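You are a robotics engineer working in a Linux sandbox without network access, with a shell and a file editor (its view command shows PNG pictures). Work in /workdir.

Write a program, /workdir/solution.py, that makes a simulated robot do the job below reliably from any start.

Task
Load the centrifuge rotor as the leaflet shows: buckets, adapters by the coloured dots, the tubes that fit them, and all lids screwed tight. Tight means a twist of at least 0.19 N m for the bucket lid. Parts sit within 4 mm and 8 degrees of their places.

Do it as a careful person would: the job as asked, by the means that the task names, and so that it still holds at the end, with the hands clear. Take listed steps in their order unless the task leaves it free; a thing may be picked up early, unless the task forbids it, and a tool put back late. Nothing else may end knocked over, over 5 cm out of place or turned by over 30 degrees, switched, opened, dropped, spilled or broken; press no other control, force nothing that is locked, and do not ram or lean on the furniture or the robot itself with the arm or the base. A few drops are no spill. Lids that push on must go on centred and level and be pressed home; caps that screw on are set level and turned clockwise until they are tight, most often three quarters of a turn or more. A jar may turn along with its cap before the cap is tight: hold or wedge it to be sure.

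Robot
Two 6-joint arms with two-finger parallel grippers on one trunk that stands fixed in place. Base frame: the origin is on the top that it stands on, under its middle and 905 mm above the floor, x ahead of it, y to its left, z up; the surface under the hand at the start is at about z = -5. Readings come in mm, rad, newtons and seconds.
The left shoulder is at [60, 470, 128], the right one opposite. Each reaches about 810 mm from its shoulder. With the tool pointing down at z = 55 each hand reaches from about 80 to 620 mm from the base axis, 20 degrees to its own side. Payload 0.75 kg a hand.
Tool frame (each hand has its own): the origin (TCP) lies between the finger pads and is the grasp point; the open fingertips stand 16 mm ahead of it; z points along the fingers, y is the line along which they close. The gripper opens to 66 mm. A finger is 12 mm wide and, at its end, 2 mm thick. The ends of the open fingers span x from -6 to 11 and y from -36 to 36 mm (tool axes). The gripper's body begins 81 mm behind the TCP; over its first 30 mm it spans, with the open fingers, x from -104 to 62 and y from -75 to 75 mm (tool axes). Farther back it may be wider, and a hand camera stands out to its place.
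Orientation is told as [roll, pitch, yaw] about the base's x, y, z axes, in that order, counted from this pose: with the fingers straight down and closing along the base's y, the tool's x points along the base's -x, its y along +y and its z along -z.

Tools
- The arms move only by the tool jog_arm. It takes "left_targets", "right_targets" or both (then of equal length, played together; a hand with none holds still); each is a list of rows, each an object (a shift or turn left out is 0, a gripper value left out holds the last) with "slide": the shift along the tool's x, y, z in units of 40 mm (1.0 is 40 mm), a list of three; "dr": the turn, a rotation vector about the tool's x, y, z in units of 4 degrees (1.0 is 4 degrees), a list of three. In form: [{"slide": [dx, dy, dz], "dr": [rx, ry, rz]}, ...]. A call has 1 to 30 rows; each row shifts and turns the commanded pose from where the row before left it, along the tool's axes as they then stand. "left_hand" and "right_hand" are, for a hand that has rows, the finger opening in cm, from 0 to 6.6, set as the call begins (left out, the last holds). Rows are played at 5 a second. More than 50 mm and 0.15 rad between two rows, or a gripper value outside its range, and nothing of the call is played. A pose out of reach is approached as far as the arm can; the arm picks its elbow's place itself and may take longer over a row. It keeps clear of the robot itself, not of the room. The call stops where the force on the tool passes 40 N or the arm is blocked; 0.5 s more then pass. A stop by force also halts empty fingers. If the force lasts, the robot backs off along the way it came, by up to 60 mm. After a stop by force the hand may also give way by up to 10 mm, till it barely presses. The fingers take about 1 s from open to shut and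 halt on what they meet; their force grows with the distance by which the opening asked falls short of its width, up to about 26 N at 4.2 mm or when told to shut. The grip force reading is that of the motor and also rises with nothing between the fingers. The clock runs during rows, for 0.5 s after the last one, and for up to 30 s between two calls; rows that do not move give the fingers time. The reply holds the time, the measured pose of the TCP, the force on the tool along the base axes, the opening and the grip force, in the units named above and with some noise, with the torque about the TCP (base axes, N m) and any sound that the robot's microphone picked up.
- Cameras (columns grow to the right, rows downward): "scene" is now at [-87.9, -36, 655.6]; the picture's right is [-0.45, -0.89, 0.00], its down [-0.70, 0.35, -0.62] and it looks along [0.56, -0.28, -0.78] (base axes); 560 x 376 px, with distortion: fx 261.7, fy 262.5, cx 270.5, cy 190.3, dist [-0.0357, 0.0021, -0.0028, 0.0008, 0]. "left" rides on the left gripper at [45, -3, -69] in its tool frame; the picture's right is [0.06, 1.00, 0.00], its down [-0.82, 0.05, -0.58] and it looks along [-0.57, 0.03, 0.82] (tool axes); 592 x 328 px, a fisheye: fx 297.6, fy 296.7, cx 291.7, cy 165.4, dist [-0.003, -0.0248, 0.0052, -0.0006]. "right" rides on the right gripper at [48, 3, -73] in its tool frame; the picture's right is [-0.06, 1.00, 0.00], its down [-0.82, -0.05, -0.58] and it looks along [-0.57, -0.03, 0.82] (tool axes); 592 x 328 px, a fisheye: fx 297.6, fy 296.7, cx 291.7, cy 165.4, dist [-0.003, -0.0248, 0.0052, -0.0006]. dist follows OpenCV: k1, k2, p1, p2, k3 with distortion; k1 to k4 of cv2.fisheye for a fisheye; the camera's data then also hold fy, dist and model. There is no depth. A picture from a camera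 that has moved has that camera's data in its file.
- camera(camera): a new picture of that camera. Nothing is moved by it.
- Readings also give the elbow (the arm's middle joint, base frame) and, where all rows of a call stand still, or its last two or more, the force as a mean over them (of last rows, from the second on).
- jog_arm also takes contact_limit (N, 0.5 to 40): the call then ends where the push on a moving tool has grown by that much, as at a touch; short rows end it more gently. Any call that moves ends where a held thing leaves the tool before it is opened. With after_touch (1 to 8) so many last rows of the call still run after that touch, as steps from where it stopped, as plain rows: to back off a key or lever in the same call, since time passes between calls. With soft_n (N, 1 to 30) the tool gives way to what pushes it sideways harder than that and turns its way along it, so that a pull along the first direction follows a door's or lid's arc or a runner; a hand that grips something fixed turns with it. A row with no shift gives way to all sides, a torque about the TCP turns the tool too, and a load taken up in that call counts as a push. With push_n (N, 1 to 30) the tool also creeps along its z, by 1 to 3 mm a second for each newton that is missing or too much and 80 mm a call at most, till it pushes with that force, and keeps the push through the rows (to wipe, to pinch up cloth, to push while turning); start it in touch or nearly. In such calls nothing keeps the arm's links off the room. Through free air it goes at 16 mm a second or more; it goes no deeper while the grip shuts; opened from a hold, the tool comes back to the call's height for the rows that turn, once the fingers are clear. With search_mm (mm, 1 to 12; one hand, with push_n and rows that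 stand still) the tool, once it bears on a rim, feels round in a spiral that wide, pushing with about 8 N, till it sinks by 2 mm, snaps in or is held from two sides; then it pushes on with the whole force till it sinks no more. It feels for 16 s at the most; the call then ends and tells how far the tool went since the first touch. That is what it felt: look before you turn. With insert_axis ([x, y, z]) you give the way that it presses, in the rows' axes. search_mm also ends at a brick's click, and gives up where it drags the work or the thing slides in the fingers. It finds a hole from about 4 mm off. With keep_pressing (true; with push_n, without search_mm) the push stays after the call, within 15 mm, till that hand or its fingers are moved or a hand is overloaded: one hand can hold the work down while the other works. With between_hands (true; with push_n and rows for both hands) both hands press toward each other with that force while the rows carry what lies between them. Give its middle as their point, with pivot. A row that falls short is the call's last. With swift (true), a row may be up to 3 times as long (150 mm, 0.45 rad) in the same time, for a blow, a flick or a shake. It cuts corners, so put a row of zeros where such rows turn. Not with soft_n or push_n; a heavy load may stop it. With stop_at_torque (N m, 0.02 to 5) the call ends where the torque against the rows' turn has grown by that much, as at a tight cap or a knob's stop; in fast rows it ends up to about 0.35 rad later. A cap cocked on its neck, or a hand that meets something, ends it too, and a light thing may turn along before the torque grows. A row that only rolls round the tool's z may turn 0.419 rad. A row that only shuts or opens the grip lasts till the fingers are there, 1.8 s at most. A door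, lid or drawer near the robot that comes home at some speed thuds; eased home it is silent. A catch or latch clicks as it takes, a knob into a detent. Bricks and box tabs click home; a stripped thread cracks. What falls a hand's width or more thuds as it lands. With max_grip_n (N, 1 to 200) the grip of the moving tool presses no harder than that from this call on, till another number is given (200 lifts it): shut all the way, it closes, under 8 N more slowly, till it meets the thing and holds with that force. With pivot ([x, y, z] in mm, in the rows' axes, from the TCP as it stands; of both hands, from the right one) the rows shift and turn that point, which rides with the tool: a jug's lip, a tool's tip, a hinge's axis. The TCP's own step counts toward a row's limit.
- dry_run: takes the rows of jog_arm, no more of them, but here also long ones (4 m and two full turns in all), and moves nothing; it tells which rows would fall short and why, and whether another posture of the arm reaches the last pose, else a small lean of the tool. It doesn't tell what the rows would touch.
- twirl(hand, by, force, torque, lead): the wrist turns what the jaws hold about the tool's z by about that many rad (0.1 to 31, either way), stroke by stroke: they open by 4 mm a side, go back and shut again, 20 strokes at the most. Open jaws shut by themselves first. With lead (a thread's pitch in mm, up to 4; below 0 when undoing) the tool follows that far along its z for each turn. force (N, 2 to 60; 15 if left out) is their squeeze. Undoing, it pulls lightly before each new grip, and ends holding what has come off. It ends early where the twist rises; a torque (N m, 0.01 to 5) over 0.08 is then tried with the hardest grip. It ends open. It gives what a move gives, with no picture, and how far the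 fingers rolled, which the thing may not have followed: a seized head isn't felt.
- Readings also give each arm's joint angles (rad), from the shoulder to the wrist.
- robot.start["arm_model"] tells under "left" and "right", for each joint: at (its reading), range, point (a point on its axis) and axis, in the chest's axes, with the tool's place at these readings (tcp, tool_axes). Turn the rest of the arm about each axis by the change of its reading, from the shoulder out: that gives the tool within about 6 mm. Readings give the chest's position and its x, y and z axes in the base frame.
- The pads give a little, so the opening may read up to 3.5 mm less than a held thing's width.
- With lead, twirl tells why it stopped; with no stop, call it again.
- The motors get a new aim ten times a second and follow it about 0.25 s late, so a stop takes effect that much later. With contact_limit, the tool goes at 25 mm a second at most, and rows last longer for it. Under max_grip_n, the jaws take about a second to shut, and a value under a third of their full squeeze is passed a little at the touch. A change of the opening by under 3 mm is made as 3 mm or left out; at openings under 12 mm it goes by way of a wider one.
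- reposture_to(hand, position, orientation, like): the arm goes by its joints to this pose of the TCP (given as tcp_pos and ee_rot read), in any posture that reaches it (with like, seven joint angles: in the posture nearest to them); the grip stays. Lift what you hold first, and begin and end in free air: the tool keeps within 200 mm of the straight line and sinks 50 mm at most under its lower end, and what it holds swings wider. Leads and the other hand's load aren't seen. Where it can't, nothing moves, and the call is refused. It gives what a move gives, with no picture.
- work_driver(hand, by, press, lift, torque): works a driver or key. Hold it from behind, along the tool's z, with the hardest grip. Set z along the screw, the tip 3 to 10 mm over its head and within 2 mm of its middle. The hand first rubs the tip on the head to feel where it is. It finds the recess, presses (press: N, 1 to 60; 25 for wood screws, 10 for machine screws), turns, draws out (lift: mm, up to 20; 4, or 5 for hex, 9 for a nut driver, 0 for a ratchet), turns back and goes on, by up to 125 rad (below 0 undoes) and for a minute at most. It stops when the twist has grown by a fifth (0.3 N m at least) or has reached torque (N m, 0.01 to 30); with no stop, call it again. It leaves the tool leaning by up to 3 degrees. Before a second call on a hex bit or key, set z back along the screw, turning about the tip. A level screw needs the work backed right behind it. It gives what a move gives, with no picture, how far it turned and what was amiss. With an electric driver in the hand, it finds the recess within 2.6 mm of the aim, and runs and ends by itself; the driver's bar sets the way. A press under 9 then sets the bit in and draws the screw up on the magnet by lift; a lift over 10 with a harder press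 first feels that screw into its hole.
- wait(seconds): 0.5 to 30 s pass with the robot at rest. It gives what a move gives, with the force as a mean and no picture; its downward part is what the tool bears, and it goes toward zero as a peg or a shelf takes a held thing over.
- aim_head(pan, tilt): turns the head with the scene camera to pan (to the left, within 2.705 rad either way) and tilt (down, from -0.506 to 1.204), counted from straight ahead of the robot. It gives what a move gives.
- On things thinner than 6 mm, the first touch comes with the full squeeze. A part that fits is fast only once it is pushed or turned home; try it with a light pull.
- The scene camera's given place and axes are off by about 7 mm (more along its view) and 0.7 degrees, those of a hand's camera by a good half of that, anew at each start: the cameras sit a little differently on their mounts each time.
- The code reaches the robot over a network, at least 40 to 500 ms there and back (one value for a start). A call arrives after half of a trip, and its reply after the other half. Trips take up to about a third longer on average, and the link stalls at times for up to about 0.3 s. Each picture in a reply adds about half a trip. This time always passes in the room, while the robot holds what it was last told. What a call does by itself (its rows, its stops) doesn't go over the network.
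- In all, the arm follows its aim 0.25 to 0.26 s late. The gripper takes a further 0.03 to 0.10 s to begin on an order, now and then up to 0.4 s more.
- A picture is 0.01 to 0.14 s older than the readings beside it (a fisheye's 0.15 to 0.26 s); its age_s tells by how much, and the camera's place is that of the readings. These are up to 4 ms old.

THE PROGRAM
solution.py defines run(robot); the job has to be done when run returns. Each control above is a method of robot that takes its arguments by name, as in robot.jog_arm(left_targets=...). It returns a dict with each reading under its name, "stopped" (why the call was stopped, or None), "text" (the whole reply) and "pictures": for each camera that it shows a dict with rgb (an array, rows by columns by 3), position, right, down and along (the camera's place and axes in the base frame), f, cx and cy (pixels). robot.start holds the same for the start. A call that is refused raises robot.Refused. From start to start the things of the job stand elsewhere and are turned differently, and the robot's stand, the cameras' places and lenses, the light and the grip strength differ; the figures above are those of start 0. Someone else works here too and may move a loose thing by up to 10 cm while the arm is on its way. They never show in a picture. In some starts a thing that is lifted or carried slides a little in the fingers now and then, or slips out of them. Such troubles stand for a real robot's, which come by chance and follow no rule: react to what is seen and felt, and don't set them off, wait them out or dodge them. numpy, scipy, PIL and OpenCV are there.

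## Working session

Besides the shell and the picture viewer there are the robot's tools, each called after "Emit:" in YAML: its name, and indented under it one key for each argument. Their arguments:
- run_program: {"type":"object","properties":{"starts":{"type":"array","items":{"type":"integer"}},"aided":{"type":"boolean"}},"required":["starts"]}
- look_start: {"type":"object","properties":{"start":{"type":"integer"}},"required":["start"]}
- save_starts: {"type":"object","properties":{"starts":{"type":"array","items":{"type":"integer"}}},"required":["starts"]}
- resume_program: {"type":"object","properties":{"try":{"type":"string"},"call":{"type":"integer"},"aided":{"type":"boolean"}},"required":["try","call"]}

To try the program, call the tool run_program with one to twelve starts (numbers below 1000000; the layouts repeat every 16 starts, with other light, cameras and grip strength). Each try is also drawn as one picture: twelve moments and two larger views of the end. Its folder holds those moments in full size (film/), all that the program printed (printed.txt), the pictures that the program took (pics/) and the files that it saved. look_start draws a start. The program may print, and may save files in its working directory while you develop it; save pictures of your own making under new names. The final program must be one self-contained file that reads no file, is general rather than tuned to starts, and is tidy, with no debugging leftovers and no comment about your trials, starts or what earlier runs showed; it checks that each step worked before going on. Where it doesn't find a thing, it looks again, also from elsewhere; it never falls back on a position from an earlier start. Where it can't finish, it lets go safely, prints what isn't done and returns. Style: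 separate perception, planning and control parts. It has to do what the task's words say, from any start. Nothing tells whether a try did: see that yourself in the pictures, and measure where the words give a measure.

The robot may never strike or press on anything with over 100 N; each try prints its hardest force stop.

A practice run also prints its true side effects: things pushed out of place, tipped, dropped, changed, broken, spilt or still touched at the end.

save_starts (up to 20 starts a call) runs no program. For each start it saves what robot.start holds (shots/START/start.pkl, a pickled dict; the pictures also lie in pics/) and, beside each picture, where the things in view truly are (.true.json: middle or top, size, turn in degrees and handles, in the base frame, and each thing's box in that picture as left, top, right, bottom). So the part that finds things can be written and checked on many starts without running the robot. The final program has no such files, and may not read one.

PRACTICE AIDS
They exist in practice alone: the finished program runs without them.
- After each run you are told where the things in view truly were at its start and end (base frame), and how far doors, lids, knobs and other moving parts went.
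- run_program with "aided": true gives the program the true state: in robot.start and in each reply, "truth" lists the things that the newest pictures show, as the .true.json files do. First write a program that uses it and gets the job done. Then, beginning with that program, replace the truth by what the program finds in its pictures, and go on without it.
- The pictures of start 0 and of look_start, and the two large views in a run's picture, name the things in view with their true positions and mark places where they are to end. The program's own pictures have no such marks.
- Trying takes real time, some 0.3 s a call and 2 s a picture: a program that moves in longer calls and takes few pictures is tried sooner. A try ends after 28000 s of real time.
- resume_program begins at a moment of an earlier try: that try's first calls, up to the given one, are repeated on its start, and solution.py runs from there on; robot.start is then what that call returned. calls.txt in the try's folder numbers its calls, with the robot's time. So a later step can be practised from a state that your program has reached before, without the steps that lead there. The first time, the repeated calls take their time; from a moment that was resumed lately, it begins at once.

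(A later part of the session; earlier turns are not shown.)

View /tmp/o.png

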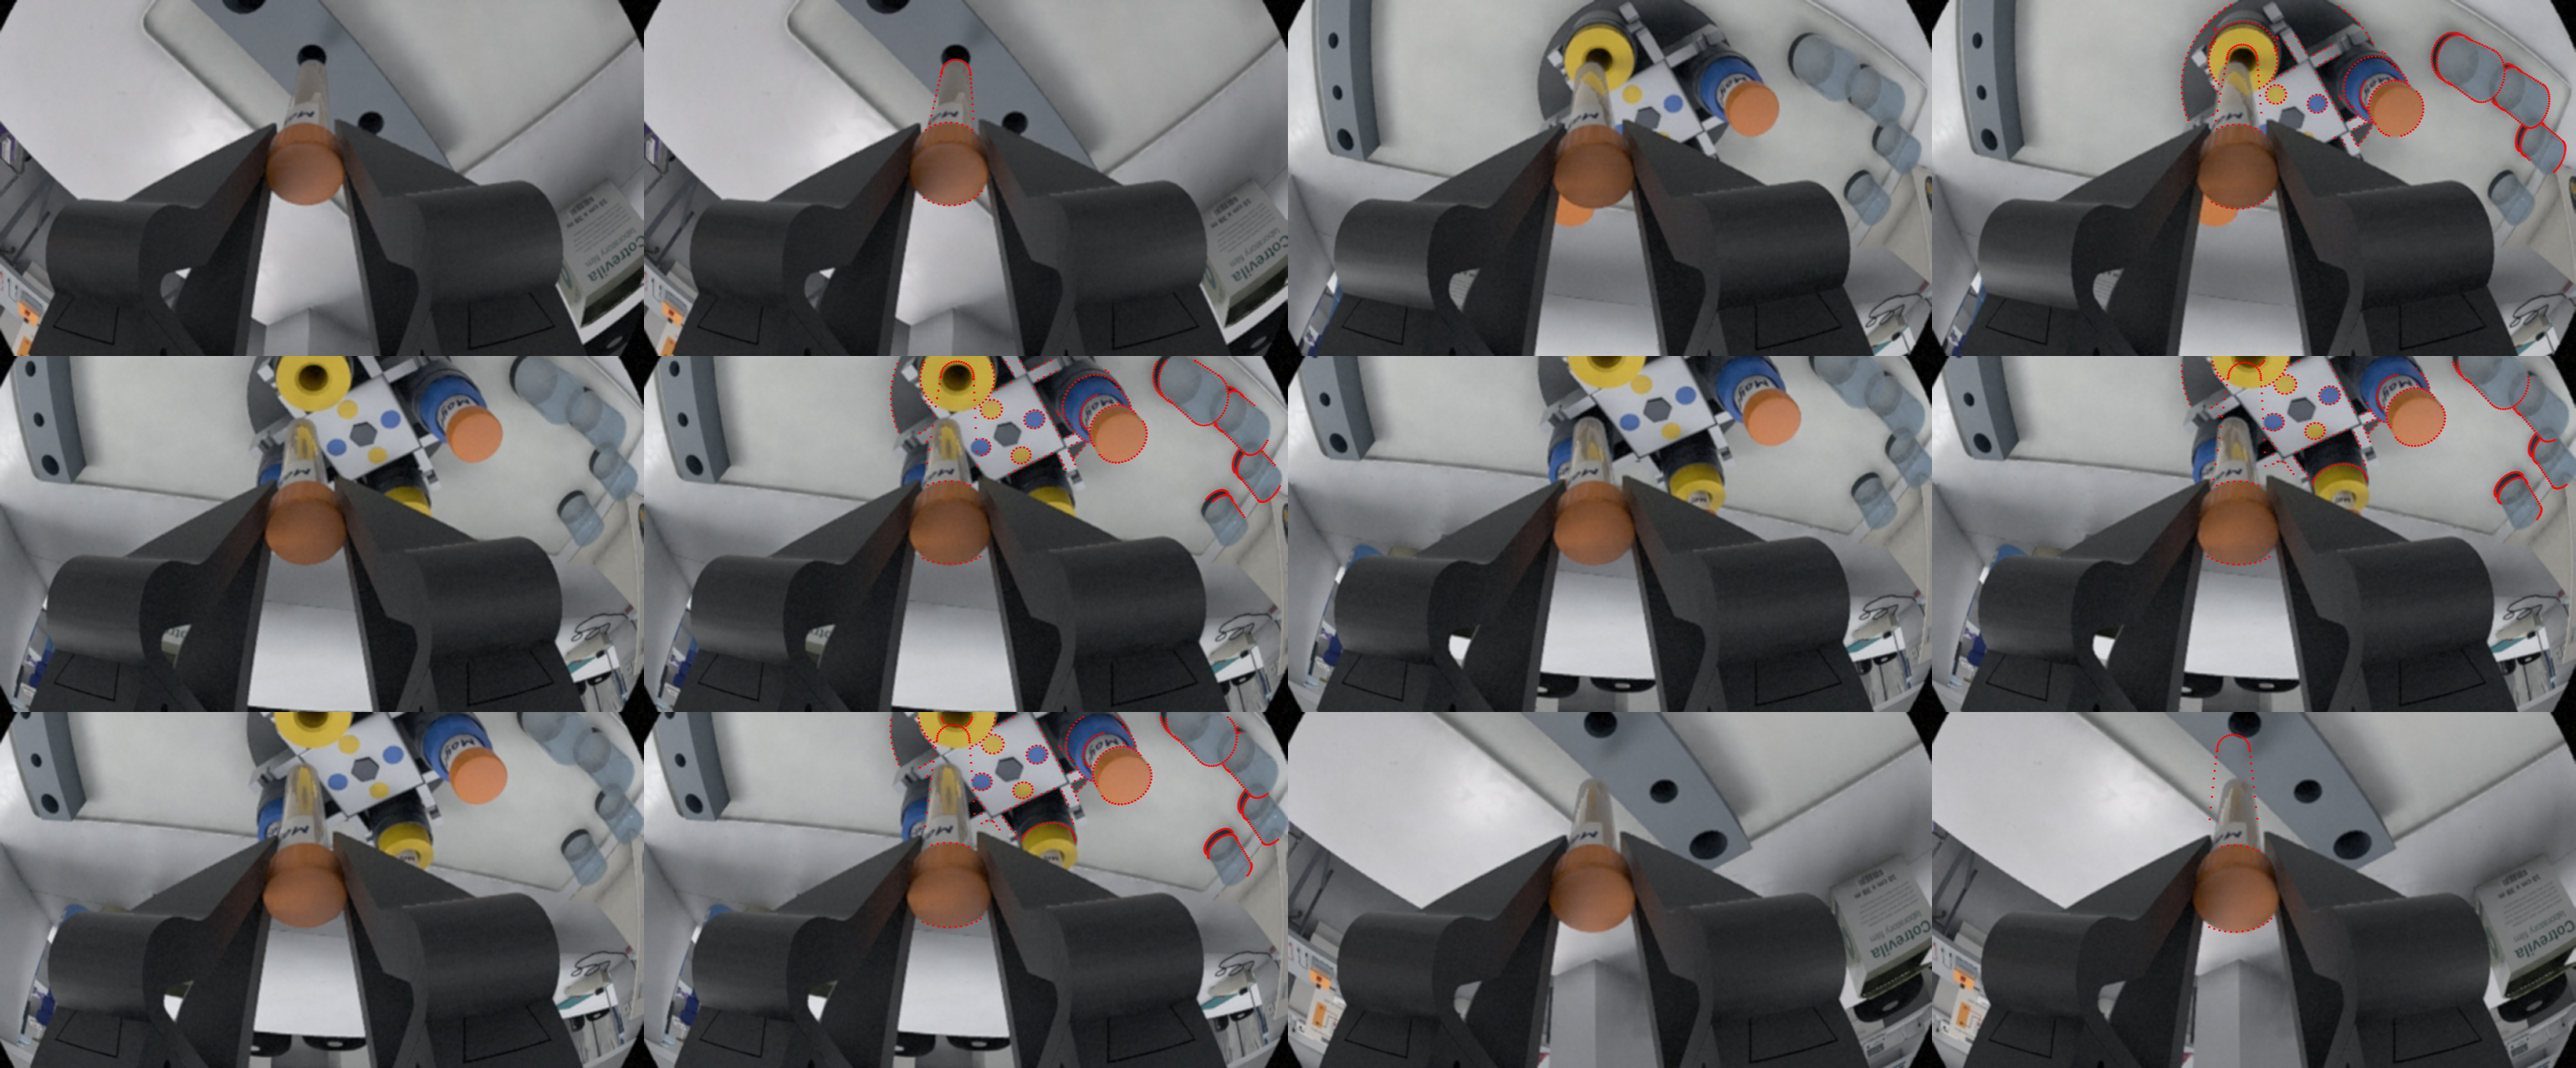

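```bash
cd /workdir && cat src/c_perception.py
```

```text
# ======================================================================================
# Perception
# ======================================================================================


class Lens:
    """Maps points in a camera's frame to pixels."""

    def __init__(self, picture):
        self.focal = np.array([picture["f"], picture.get("fy", picture["f"])])
        self.centre = np.array([picture["cx"], picture["cy"]])
        self.terms = np.r_[picture.get("dist", ()), np.zeros(5)]
        self.fisheye = picture.get("model") == "fisheye"

    def project(self, points):
        k = self.terms
        if self.fisheye:
            radius = np.hypot(points[..., 0], points[..., 1]) + 1e-9
            angle = np.arctan2(radius, points[..., 2])
            a2 = np.minimum(angle ** 2, 2.2)
            bent = angle * (1 + a2 * (k[0] + a2 * (k[1] + a2 * (k[2] + a2 * k[3]))))
            flat = points[..., :2] * (bent / radius)[..., None]
        else:
            depth = np.maximum(points[..., 2], 1)
            x, y = points[..., 0] / depth, points[..., 1] / depth
            r2 = np.minimum(x * x + y * y, 4)
            gain = 1 + r2 * (k[0] + r2 * (k[1] + r2 * k[4]))
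            flat = np.stack([x * gain + 2 * k[2] * x * y + k[3] * (r2 + 2 * x * x),
                             y * gain + 2 * k[3] * x * y + k[2] * (r2 + 2 * y * y)], -1)
        return flat * self.focal + self.centre


def sample(image, pixels):
    """The image's values at pixels given in an array of any shape."""
    shape = pixels.shape[:-1]
    table = pixels.reshape(-1, shape[-1], 2).astype(np.float32)
    values = cv2.remap(image, table, None, cv2.INTER_LINEAR, borderMode=cv2.BORDER_REPLICATE)
    return values.reshape(shape + image.shape[2:])


def ramp(value, low, high):
    return np.clip((value - low) / (high - low), 0, 1)


def likeness(rgb, colour):
    """How much white-balanced pixels look like the named colour, from 0 to 1."""
    red, green, blue = np.moveaxis(np.log(rgb + 8), -1, 0)
    grey = rgb.mean(-1)
    if colour == "bright":
        return ramp(grey, 30, 55)
    if colour == "yellow":
        return ramp(green - blue, 0.15, 0.7) * ramp(red - green, 0.5, 0.35)
    if colour == "orange":
        return ramp(red - green, 0.2, 0.5)
    if colour == "broth":
        return ramp(red - blue, -0.1, 0.5)
    if colour == "blue":
        return ramp(blue - red, 0.3, 0.8) * ramp(grey, 5, 15)
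    plain = ramp(np.abs(blue - red), 0.7, 0.45)
    if colour == "dark":
        return ramp(grey, 100, 45) * np.maximum(plain, ramp(grey, 25, 15))
    return ramp(blue - red, -0.1, -0.01) * ramp(grey, 25, 45) * plain


def step_strength(step, outside, inside, cues):
    """How strongly colour steps, and the colours on both sides of them, agree with their cues."""
    strength = np.where(np.abs(cues) == 1, cues * step.sum(-1) / np.sqrt(3), norm(step))
    for colour, cue in COLOUR_CUES.items():
        these = np.broadcast_to(cues == cue, strength.shape)
        if these.any():
            gain = likeness(inside[these], colour) - (colour != "bright") * likeness(outside[these], colour)
            # The broth in a tube stands out by its hue alone.
            strength[these] = 35 * gain if colour == "broth" else strength[these] * ramp(gain, 0.02, 0.15)
    return strength


@dataclass
class Outline:
    """Visible edge samples: points in the camera's frame, their pixels and inward normals."""
    points: np.ndarray
    pixels: np.ndarray
    normals: np.ndarray
    cues: np.ndarray


@dataclass
class Fit:
    """A part's pose in the camera's frame, and how many of how many edge samples bear it out."""
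    seen_at: np.ndarray
    match: float = 0.0
    count: int = 0

    @property
    def support(self):
        return self.count * (self.match - 0.45)


class View:
    """One picture, white-balanced, with the rig and the reading that it was taken at."""

    def __init__(self, picture, rig, reading, opening=None):
        self.lens, self.rig, self.reading = Lens(picture), rig, reading
        image = cv2.GaussianBlur(np.asarray(picture["rgb"], np.float32), (0, 0), 0.7)
        some = image[::4, ::4].reshape(-1, 3)
        white = np.median(some[some.sum(1) >= np.percentile(some.sum(1), 60)], 0)
        self.image = image * (140 / (white + 1))
        self.grain = np.percentile(norm(self.image[::4, 2::4] - self.image[::4, :-2:4]), 40) / 2
        self.blurred = {}
        rows, columns = np.indices(image.shape[:2])
        self.usable = np.zeros(image.shape[:2], np.uint8)
        self.usable[4:-4, 4:-4] = 1
        if self.lens.fisheye:
            radius = np.hypot(columns - self.lens.centre[0], rows - self.lens.centre[1])
            self.usable[radius > image.shape[1] / 2] = 0
        if opening is not None:
            self._blank_fingers(opening)

    def _blank_fingers(self, opening):
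        """Leave out the part of the picture that the fingers cover."""
        outline = np.vstack(np.linspace(FINGER_OUTLINE, np.roll(FINGER_OUTLINE, -1, 0), 8, axis=1))
        for side in (1, -1):
            finger = apply(inverse(self.rig.mount()), (outline + [0, opening / 2, 0]) * [1, side, 1])
            polygon = [np.round(self.lens.project(finger)).astype(np.int32)]
            cv2.fillPoly(self.usable, polygon, 0)
            cv2.polylines(self.usable, polygon, True, 0, 7)

    def blank(self, balls):
        """Leave out the part of the picture that balls (x, y, z, radius) cover."""
        points = apply(inverse(self.rig.camera(self.reading)), balls[:, :3])
        sizes = self.lens.focal[0] * balls[:, 3] * norm(points) / np.maximum(points[:, 2], 1) ** 2
        for pixel, size, depth in zip(self.lens.project(points), sizes, points[:, 2]):
            if depth > 150:
                cv2.circle(self.usable, (int(pixel[0]), int(pixel[1])), int(size), 0, -1)

    def outline(self, thing, seen_at, others=(), edges=None):
        """The visible edges of a thing; others are (kind, pose) pairs, all in the camera's frame."""
        eye = inverse(seen_at)[:3, 3]
        edges = edges_of(thing.kind, eye) if edges is None else edges
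        hidden = hidden_by(thing.kind, edges[:, :3], eye, -0.3) & (edges[:, 9] != COLOUR_CUES["broth"])
        edges = moved_edges(seen_at, edges[(edges[:, 2] >= thing.sunk) & ~hidden])
        if len(edges):
            edges = edges[sample(self.usable, self.lens.project(edges[:, :3])) > 0]
        for other, pose in others if len(edges) else ():
            back = inverse(pose)
            edges = edges[~hidden_by(other, apply(back, edges[:, :3]), back[:3, 3], 1.0)]
        points = edges[:, :3]
        pixels = self.lens.project(points)
        normals = unit((self.lens.project(points + 0.1 * edges[:, 3:6]) - pixels)[:, ::-1] * [-1, 1])
        inward = self.lens.project(points + 0.1 * edges[:, 6:9]) - pixels
        normals *= np.where((inward * normals).sum(1) < 0, -1, 1)[:, None]
        return Outline(points, pixels, normals, edges[:, 9])

    def contrast(self, pixels, normals, cues, blur):
        """How well the picture bears out edges at these pixels, from 0 to 1 for each."""
        if blur not in self.blurred:
            self.blurred[blur] = cv2.GaussianBlur(self.image, (0, 0), blur)
        outer, inner = (sample(self.blurred[blur], pixels + way * blur * normals) for way in (-1.5, 1.5))
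        noise = np.sqrt(2 * (outer + inner).mean(-1) + 1)
        strength = np.maximum(step_strength(inner - outer, outer, inner, cues), 0) / noise
        return strength / (strength + 1.5) * sample(self.usable, pixels)

    def align(self, outlines, origin, covariance):
        """The likely rigid motion about the origin that best lays the outlines on the picture."""
        points, normals, cues = (np.concatenate([getattr(o, name) for o in outlines])
                                 for name in ("points", "normals", "cues"))
        some = slice(None, None, len(points) // 160 + 1)
        values, vectors = np.linalg.eigh(covariance)
        root = vectors * np.sqrt(np.maximum(values, 0))
        random = np.random.default_rng(0)
        best = np.zeros((1, 6))
        for count, spread, blur in ((1500, 1.2, 3.0), (600, 0.35, 2.0), (400, 0.15, 1.3), (300, 0.07, 1.0)):
            draws = best[random.integers(len(best), size=count)] + spread * random.normal(size=(count, 6))
            draws = np.vstack([best, np.zeros(6), draws])
            steps = draws @ root.T
            turns = Rotation.from_rotvec(steps[:, 3:]).as_matrix().transpose(0, 2, 1)
            moved = (points[some] - origin) @ turns + (origin + steps[:, None, :3])
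            score = self.contrast(self.lens.project(moved), normals[some], cues[some], blur).mean(1)
            best = draws[np.argsort(0.002 * (draws ** 2).sum(1) - score)[:8]]
        return nudged(shift(*origin), root @ best[0]) @ shift(*-origin)

    def nearest_edges(self, outline, reach):
        """For each sample, the distance along its normal to an edge, and that edge's weight."""
        steps = np.arange(-reach - 3, reach + 3.01, 0.5)
        line = outline.pixels[:, None] + outline.normals[:, None] * steps[:, None]
        along = (outline.normals[:, ::-1] * [-1, 1])[:, None]
        profile = sum(sample(self.image, line + along * a) for a in (-1.5, -0.5, 0.5, 1.5)) / 4
        strength = step_strength((profile[:, 7:-4] - profile[:, 4:-7]) / 1.5, profile[:, :-11], profile[:, 11:],
                                 outline.cues[:, None])
        places = (steps[8:-5] + steps[5:-8]) / 2
        before, here, after = strength[:, :-2], strength[:, 1:-1], strength[:, 2:]
        peaks = np.where((here >= before) & (here > after), here * np.exp(-(places / reach) ** 2), 0)
        best = np.arange(len(peaks)), peaks.argmax(1)
        bend = np.minimum(before[best] - 2 * here[best] + after[best], -1e-9)
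        distance = places[best[1]] + 0.25 * np.clip((before[best] - after[best]) / bend, -1, 1)
        floor = 0.7 + 1.2 * self.grain
        found = outline.pixels + outline.normals * distance[:, None]
        askew = norm(sample(self.image, found + 1.5 * along[:, 0]) - sample(self.image, found - 1.5 * along[:, 0]))
        parallel = ramp(askew / 3 / (np.abs(here[best]) + floor), 0.5, 0.25)
        return distance, ramp(here[best], floor, floor + 3) * parallel * (peaks[best] > 0)

    def evidence(self, outline, seen_at, reach):
        """What the edges say about a part's pose: information, pull and the share that matches."""
        distance, weight = self.nearest_edges(outline, reach)
        slope = np.stack([((self.lens.project(outline.points + 0.01 * axis) - outline.pixels)
                           * outline.normals).sum(1) / 0.01 for axis in np.eye(3)], 1)
        rows = np.hstack([slope, np.cross(outline.points - seen_at[:3, 3], slope)])
        weighted = rows * (weight / (1 + (3.5 * distance / reach) ** 2) / 0.7 ** 2)[:, None]
        information, pull = rows.T @ weighted, weighted.T @ distance
        middle = outline.points.mean(0)
        blur = block_diag(np.eye(3) * (0.1 + 0.001 * norm(middle)) ** 2
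                          + np.outer(middle, middle) * 0.007 ** 2, np.eye(3) * 0.004 ** 2)
        to_origin = step_map(np.eye(3), seen_at[:3, 3] - middle)
        soften = np.linalg.inv(np.eye(6) + information @ to_origin @ blur @ to_origin.T)
        return soften @ information, soften @ pull, np.mean(weight * (np.abs(distance) < 1.3))

    def fit(self, thing, seen_at, covariance, others, reaches=(6, 4, 2.5, 2)):
        """Fit one thing to the edges near it, sought within so many pixels in each round."""
        start = seen_at
        for reach in reaches:
            outline = self.outline(thing, seen_at, others)
            if len(outline.cues) < 20:
                return Fit(start)
            information, pull, match = self.evidence(outline, seen_at, reach)
            pull = pull + information @ offset(seen_at, start)
            seen_at = nudged(start, np.linalg.solve(np.eye(6) + covariance @ information, covariance @ pull))
        return Fit(seen_at, match, len(outline.cues))

    def wide_fit(self, thing, seen_at, covariance, others, pivot=0.0):
        """Fit one thing that may be far off, shifted and turned about this height of its axis."""
        outline = self.outline(thing, seen_at, others)
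        if len(outline.cues):
            seen_at = self.align([outline], apply(seen_at, UP * pivot), covariance) @ seen_at
        return self.fit(thing, seen_at, covariance, others)

    def best_fit(self, thing, guesses, covariance, others):
        """The best of the fits from the most promising guesses."""
        outlines = [self.outline(thing, guess, others) for guess in guesses]
        scores = [np.sum(self.contrast(o.pixels, o.normals, o.cues, 2.0 if self.lens.fisheye else 1.0) - 0.2)
                  if len(o.cues) else 0 for o in outlines]
        fits = [self.fit(thing, guesses[index], covariance, others) for index in np.argsort(scores)[-6:]]
        return max(fits, key=lambda fit: fit.support)

    def silhouette_scores(self, kind, camera, feet, axis):
        """How well the part's colour fills its silhouette, for many places at once."""
        (bottom, top), radius = SHAPES[kind].coloured, SHAPES[kind].radius
        middles = feet + axis * (bottom + top) / 2
        to_eye = camera[:3, 3] - middles
        axes = axis * np.where(to_eye @ axis < 0, -1, 1)[:, None]
        across = unit(np.cross(axes, to_eye))
        frames = np.stack([np.cross(across, axes), across, axes], 1)
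        arc, wall = np.linspace(-1.3, 1.3, 7), np.linspace(-0.8, 0.8, 4)
        angle = np.r_[arc, arc + np.pi, np.full(4, 1.5), np.full(4, -1.5)]
        pattern = np.stack([np.cos(angle), np.sin(angle), np.r_[-np.ones(7), np.ones(7), wall, wall]], 1)
        band = np.maximum(1.3 * norm(to_eye) / self.lens.focal[0], 3.5)[:, None, None]

        def look(sizes):
            pixels = self.lens.project(apply(inverse(camera), middles[:, None] + (pattern * sizes) @ frames))
            return sample(self.image, pixels), sample(self.usable, pixels)

        size, colour = np.array([radius, radius, (top - bottom) / 2]), SHAPES[kind].colour
        (inner, _), (outer, usable), (core, _) = look(size - band), look(size + band), look(size / 2)
        if colour == "clear":
            step = likeness(inner, colour) * ramp(norm(inner - outer), 6, 26) - 0.45
        else:
            step = likeness(inner, colour) - likeness(outer, colour)
        return (step * usable).mean(1) * np.sqrt(likeness(core, colour).mean(1))

    def pin_turn(self, bucket, seen_at, others):
        """The turn of a bucket about its axis that puts its pins where the picture shows them."""
        def score(turn):
            pose = seen_at @ spin(turn)
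            pins = self.outline(bucket, pose, others, pin_edges(inverse(pose)[:3, 3]))
            if len(pins.cues) < 3:
                return 0
            distance, weight = self.nearest_edges(pins, 2.5)
            # A pin glints on its inside and has plain ground about it.
< truncated lines 277-342 >
....kind, self.shape, self.pose, self.indices = kind, SHAPES[kind], pose, indices
        self.is_tube = kind.endswith("tube")
        self.sunk = (RACK_TOP - RACK_FLOOR) * self.is_tube      # how much of its lower end is out of sight
        self.home = pose        # where it last stood
        self.held = False
        self.seated = False
        self.astray = False     # it has moved by itself, so that it may rest in any way
        self.misses = 0.0       # about how many whole views of it have failed to show it, in a row

    @property
    def lost(self):
        return self.misses > 1.2

    def lose(self):
        self.misses, self.astray = np.inf, True

    @property
    def top(self):
        return apply(self.pose, UP * self.shape.height)

    @property
    def middle(self):
        return apply(self.pose, UP * self.shape.height / 2)


class World:
    """Estimates the poses of the things and the errors of the rigs together (a Kalman filter)."""
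    MATCH = 0.3

    def __init__(self, rigs):
        self.covariance = np.zeros((0, 0))
        self.things = []
        for rig in rigs:
            rig.indices = self._allot(rig.DOUBT)

    def _allot(self, doubt):
        """Make room in the estimate for values with these standard deviations; gives their indices."""
        first = len(self.covariance)
        self.covariance = block_diag(self.covariance, np.diag(np.square(doubt)))
        return np.arange(first, first + len(doubt))

    def _forget(self, indices, covariance):
        self.covariance[indices] = self.covariance[:, indices] = 0
        self.covariance[np.ix_(indices, indices)] = covariance

    def of_kind(self, kind):
        return [thing for thing in self.things if thing.kind == kind]

    def add(self, kind, pose):
        thing = Thing(kind, pose, self._allot(np.ones(6)))
        self.things.append(thing)
        return thing

    def widen(self, things, doubt, frame=None):
        """Allow that the things have moved as one by the doubt, given along and about the frame's axes."""
        frame = shift(*things[0].pose[:3, 3]) if frame is None else frame
        indices = np.concatenate([thing.indices for thing in things])
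        spread = np.vstack([step_map(frame[:3, :3], apply(inverse(frame), thing.pose[:3, 3])) * doubt
                            for thing in things])
        self.covariance[np.ix_(indices, indices)] += spread @ spread.T

    def loosen(self, thing, doubt, frame=None):
        """Trust the thing's pose only to within the doubt, whatever was known of it before."""
        self._forget(thing.indices, 0)
        self.widen([thing], doubt, frame)

    def loosen_resting(self, thing, distance):
        """Trust a resting thing only to be within about this distance of its place."""
        if thing.astray:
            self.loosen(thing, [distance, distance, 3, 0.04, 0.04, 0.08], shift(*thing.middle))
        else:
            lean = 0.006 if thing.is_tube else 0.001
            self.loosen(thing, [distance, distance, 0.3, lean, lean, 0.08])

    def _in_camera(self, view, change=None):
        """The things' poses in the camera's frame, as they would be after this change of the estimate."""
        change = np.zeros(len(self.covariance)) if change is None else change
        back = inverse(view.rig.camera(view.reading, change[view.rig.indices]))
        riding = inverse(view.rig.camera(view.reading))
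        return {thing: (riding if thing.held else back) @ nudged(thing.pose, change[thing.indices])
                for thing in self.things if not thing.lost}

    @staticmethod
    def _camera_slope(view, change):
        """The camera's pose, and its derivative by the rig's values."""
        camera = view.rig.camera(view.reading, change)
        return camera, np.stack([offset(view.rig.camera(view.reading, change + 1e-5 * axis), camera) / 1e-5
                                 for axis in np.eye(len(change))], 1)

    @staticmethod
    def _in_front(thing, seen_at):
        """The other things that may hide some of this one."""
        def cone(body):
            middle = apply(seen_at[body], UP * body.shape.height / 2)
            size = np.hypot(body.shape.radius + 10, body.shape.height / 2)
            return unit(middle), np.arcsin(min(size / norm(middle), 1))

        axis, width = cone(thing)
        cones = {other: cone(other) for other in seen_at if other is not thing}
        return [(other.kind, seen_at[other]) for other, (towards, wide) in cones.items()
                if towards @ axis > np.cos(width + wide)]

    def _outlines(self, view, seen_at, things):
        outlines = {thing: view.outline(thing, seen_at[thing], self._in_front(thing, seen_at))
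                    for thing in things if thing in seen_at}
        return {thing: outline for thing, outline in outlines.items() if len(outline.cues) >= 20}

    def _first_guess(self, view, sought):
        """Lay the outlines roughly on the picture where the estimate is too unsure to follow edges."""
        rig = view.rig
        seen_at = self._in_camera(view)
        camera, slope = self._camera_slope(view, 0 * rig.values)
        into_camera = step_map(camera[:3, :3].T, np.zeros(3))
        slope = into_camera @ slope
        doubt = slope @ self.covariance[np.ix_(rig.indices, rig.indices)] @ slope.T
        if np.trace(doubt[3:, 3:]) > 0.012 ** 2 or np.trace(doubt[:3, :3]) > 3.0 ** 2:
            outlines = self._outlines(view, seen_at, [thing for thing in seen_at if not thing.held])
            if outlines:
                motion = view.align(outlines.values(), np.zeros(3), doubt)
                seen_at = {thing: pose if thing.held else motion @ pose for thing, pose in seen_at.items()}
        for thing in self._outlines(view, seen_at, sought):
            doubt = into_camera @ self.covariance[np.ix_(thing.indices, thing.indices)] @ into_camera.T
            others = self._in_front(thing, seen_at)
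            fits = [view.fit(thing, seen_at[thing], doubt, others, (2.5, 2, 2)),
                    view.fit(thing, seen_at[thing], doubt, others),
                    view.wide_fit(thing, seen_at[thing], doubt, others)]
            seen_at[thing] = fits[np.argmax([fit.support - 3 * rank for rank, fit in enumerate(fits)])].seen_at
        return seen_at

    def _weigh(self, view, evidence, seen_at, change):
        """One Gauss-Newton step on the estimate's change; also gives the covariance after it."""
        rig, size = view.rig, len(change)
        camera, slope = self._camera_slope(view, change[rig.indices])
        expected = self._in_camera(view, change)
        information, pull = np.zeros((size, size)), np.zeros(size)
        for thing, (weight, towards, _) in evidence.items():
            by_rig = -step_map(camera[:3, :3].T, camera[:3, :3] @ expected[thing][:3, 3]) @ slope
            rows = np.hstack([by_rig * (not thing.held), step_map(camera[:3, :3].T, np.zeros(3))])
            indices = np.r_[rig.indices, thing.indices]
            miss = offset(expected[thing], seen_at[thing]) - rows @ change[indices]
            information[np.ix_(indices, indices)] += rows.T @ weight @ rows
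            pull[indices] += rows.T @ (towards - weight @ miss)
        after = np.linalg.solve(np.eye(size) + self.covariance @ information, self.covariance)
        return after @ pull, (after + after.T) / 2

    def observe(self, view, sought=()):
        """Correct the estimate by one picture; tells how well each thing in view matches it."""
        rig = view.rig
        self.covariance[rig.indices, rig.indices] += rig.DRIFT ** 2
        if isinstance(rig, HandRig):
            before = rig.tool(view.reading)
            rig.values[rig.SAG] = 0
            self._forget(rig.indices[rig.SAG], np.diag(rig.DOUBT[rig.SAG] ** 2))
            for thing in self.things:
                if thing.held:
                    thing.pose = rig.tool(view.reading) @ inverse(before) @ thing.pose
        seen_at = self._first_guess(view, sought)
        change, matches = np.zeros(len(self.covariance)), {}
        for reach, least in ((6, 0), (4, 0), (2.5, self.MATCH - 0.05), (2, self.MATCH)):
            evidence = {thing: view.evidence(outline, seen_at[thing], min(reach, 2.5) if thing in sought else reach)
                        for thing, outline in self._outlines(view, seen_at, seen_at).items()}
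            matches = {thing: found[2] for thing, found in evidence.items()}
            evidence = {thing: found for thing, found in evidence.items() if matches[thing] >= least}
            for _ in range(2):
                change, after = self._weigh(view, evidence, seen_at, change)
            seen_at = self._in_camera(view, change)
        if max(matches.values(), default=0) > self.MATCH + 0.1:
            self.covariance = after
            rig.values += change[rig.indices]
            for thing, pose in seen_at.items():
                thing.pose = rig.camera(view.reading) @ pose
            self._count_misses(view, seen_at, matches)
        return matches

    def _count_misses(self, view, seen_at, matches):
        for thing, outline in self._outlines(view, seen_at, matches).items():
            if matches[thing] > self.MATCH + 0.05:
                thing.misses = 0
            elif matches[thing] < (0.25 if view.lens.fisheye else 0.15) and not (thing.held or thing.seated):
                thing.misses += min(len(outline.cues) / 100, 1)

    def reconsider(self, view, things, motions, least_support=10):
        """Move the things by one of the motions if the last then fits the picture clearly better; tells if so."""
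        thing, camera, seen_at = things[-1], view.rig.camera(view.reading), self._in_camera(view)
        others = self._in_front(thing, {t: pose for t, pose in seen_at.items() if t not in things[:-1]})
        others = [] if thing.held else others
        freedom = np.diag(np.repeat([2, 0.02], 3) ** 2)
        best = view.best_fit(thing, [inverse(camera) @ motion @ thing.pose for motion in motions], freedom, others)
        better = best.support > max(view.fit(thing, seen_at[thing], freedom, others).support + 10, least_support)
        if better:
            self.move(things, camera @ best.seen_at @ inverse(thing.pose))
        return better

    @staticmethod
    def move(things, motion):
        for thing in things:
            thing.pose = motion @ thing.pose

    def aim_pins(self, view, bucket):
        """Turn the bucket about its axis to where the picture shows its pins."""
        seen_at = self._in_camera(view)
        bucket.pose = bucket.pose @ spin(view.pin_turn(bucket, seen_at[bucket], self._in_front(bucket, seen_at)))

    @staticmethod
    def _fit_resting(view, part, guesses, others):
        """The best fit of a part that rests about as in one of the guesses, and its pose by that fit."""
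        camera = view.rig.camera(view.reading)
        freedom = step_map(camera[:3, :3].T, np.zeros(3)) * [5, 5, 2, 0.01, 0.01, 0.1]

        def level_fit(poses):
            best = view.best_fit(part, inverse(camera) @ poses, freedom @ freedom.T, others)
            return best, rested(part.kind, camera @ best.seen_at)

        fit, pose = level_fit(guesses)
        if abs(pose[2, 2]) < 0.7:
            fit, pose = level_fit(look_alikes(part.kind, pose))
        if view.lens.fisheye and 0.25 < fit.match < 0.55:
            # From close by, it shows when a part is propped up on something, such as the tray's rim.
            propped = view.wide_fit(part, fit.seen_at, np.diag(np.repeat([3.5, 0.13], 3) ** 2), others,
                                    np.mean(part.shape.coloured))
            if propped.match > 0.62:
                return propped, camera @ propped.seen_at
        return fit, pose

    def _candidates(self, view, kind, spots, attitudes):
        """Scores and poses of what looks like a part of this kind, resting in one of these attitudes."""
        shape, camera = SHAPES[kind], view.rig.camera(view.reading)
        known = [thing for thing in self.things if not (thing.lost or thing.seated and kind == "rotor")]
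        others = [(other.kind, inverse(camera) @ other.pose) for other in known]

        def vacant(points):
            for other in known:
                points = points[norm(points[:, :2] - other.middle[:2]) > other.shape.radius + shape.radius - 10]
            return points

        spots = vacant(np.c_[spots, np.zeros(len(spots))])
        if not len(spots):
            return
        rests = [rested(kind, attitude @ shift(z=-np.mean(shape.coloured))) for attitude in attitudes]
        scores = np.array([view.silhouette_scores(kind, camera, spots + rest[:3, 3], rest[:3, 2]) for rest in rests])
        for _ in range(16):
            colour = scores.max()
            if colour < 0.08:
                return
            near = norm(spots - spots[scores.max(0).argmax()]) < 1.2 * shape.radius + 5
            guesses = [shift(*spot) @ rest for rest, row in zip(rests, scores[:, near])
                       for spot in spots[near][np.argsort(-row)[:max(60 // len(rests), 4)]]]
            if kind == "rotor":
                *guesses, colour = self._read_dots(view, camera, guesses[0])
            fit, pose = self._fit_resting(view, Thing(kind), guesses, others)
            if (fit.count > 40 and fit.match > (0.55 if kind == "lid" else max(0.42, 0.95 - colour))
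                    and len(vacant(apply(pose, [UP * shape.height / 2])))):
                yield fit.match + colour / 2, pose
            scores[:, near] = 0

    def search(self, view, kind, spots, ways=(STANDING,)):
        """Poses of parts of this kind at spots that no known thing takes up, best first."""
        found = [entry for attitudes in ways for entry in self._candidates(view, kind, spots, attitudes)]
        poses, centre, radius = [], UP * np.mean(SHAPES[kind].coloured), SHAPES[kind].radius
        for _, pose in sorted(found, key=lambda entry: -entry[0]):
            if all(norm((apply(pose, centre) - apply(other, centre))[:2]) > 1.8 * radius for other in poses):
                poses.append(pose)
        return poses

    @staticmethod
    def _read_dots(view, camera, pose):
        """The rotor's pose with the blue dots on its x axis, and how clearly the dots show."""
        tries = grid(np.arange(-10, 11, 2), np.arange(-10, 11, 2), np.radians(np.arange(-90, 90, 3)))
        dot = ring_edges(0, DOT_RADIUS * 0.6, ANY, 6)[:, :3]
        scores = 0
        for quarter, colour in enumerate(("blue", "yellow") * 2):
            angle = tries[:, 2] + quarter * np.pi / 2
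            centres = np.c_[tries[:, 0] + DOT_PLACE * np.cos(angle), tries[:, 1] + DOT_PLACE * np.sin(angle),
                            np.full(len(tries), HUB_TOP)]
            pixels = view.lens.project(apply(inverse(camera) @ pose, centres[:, None] + dot))
            scores = scores + likeness(sample(view.image, pixels), colour).mean(1) / 4
        x, y, yaw = tries[np.argmax(scores)]
        return pose @ shift(x, y) @ spin(yaw), np.max(scores)
```

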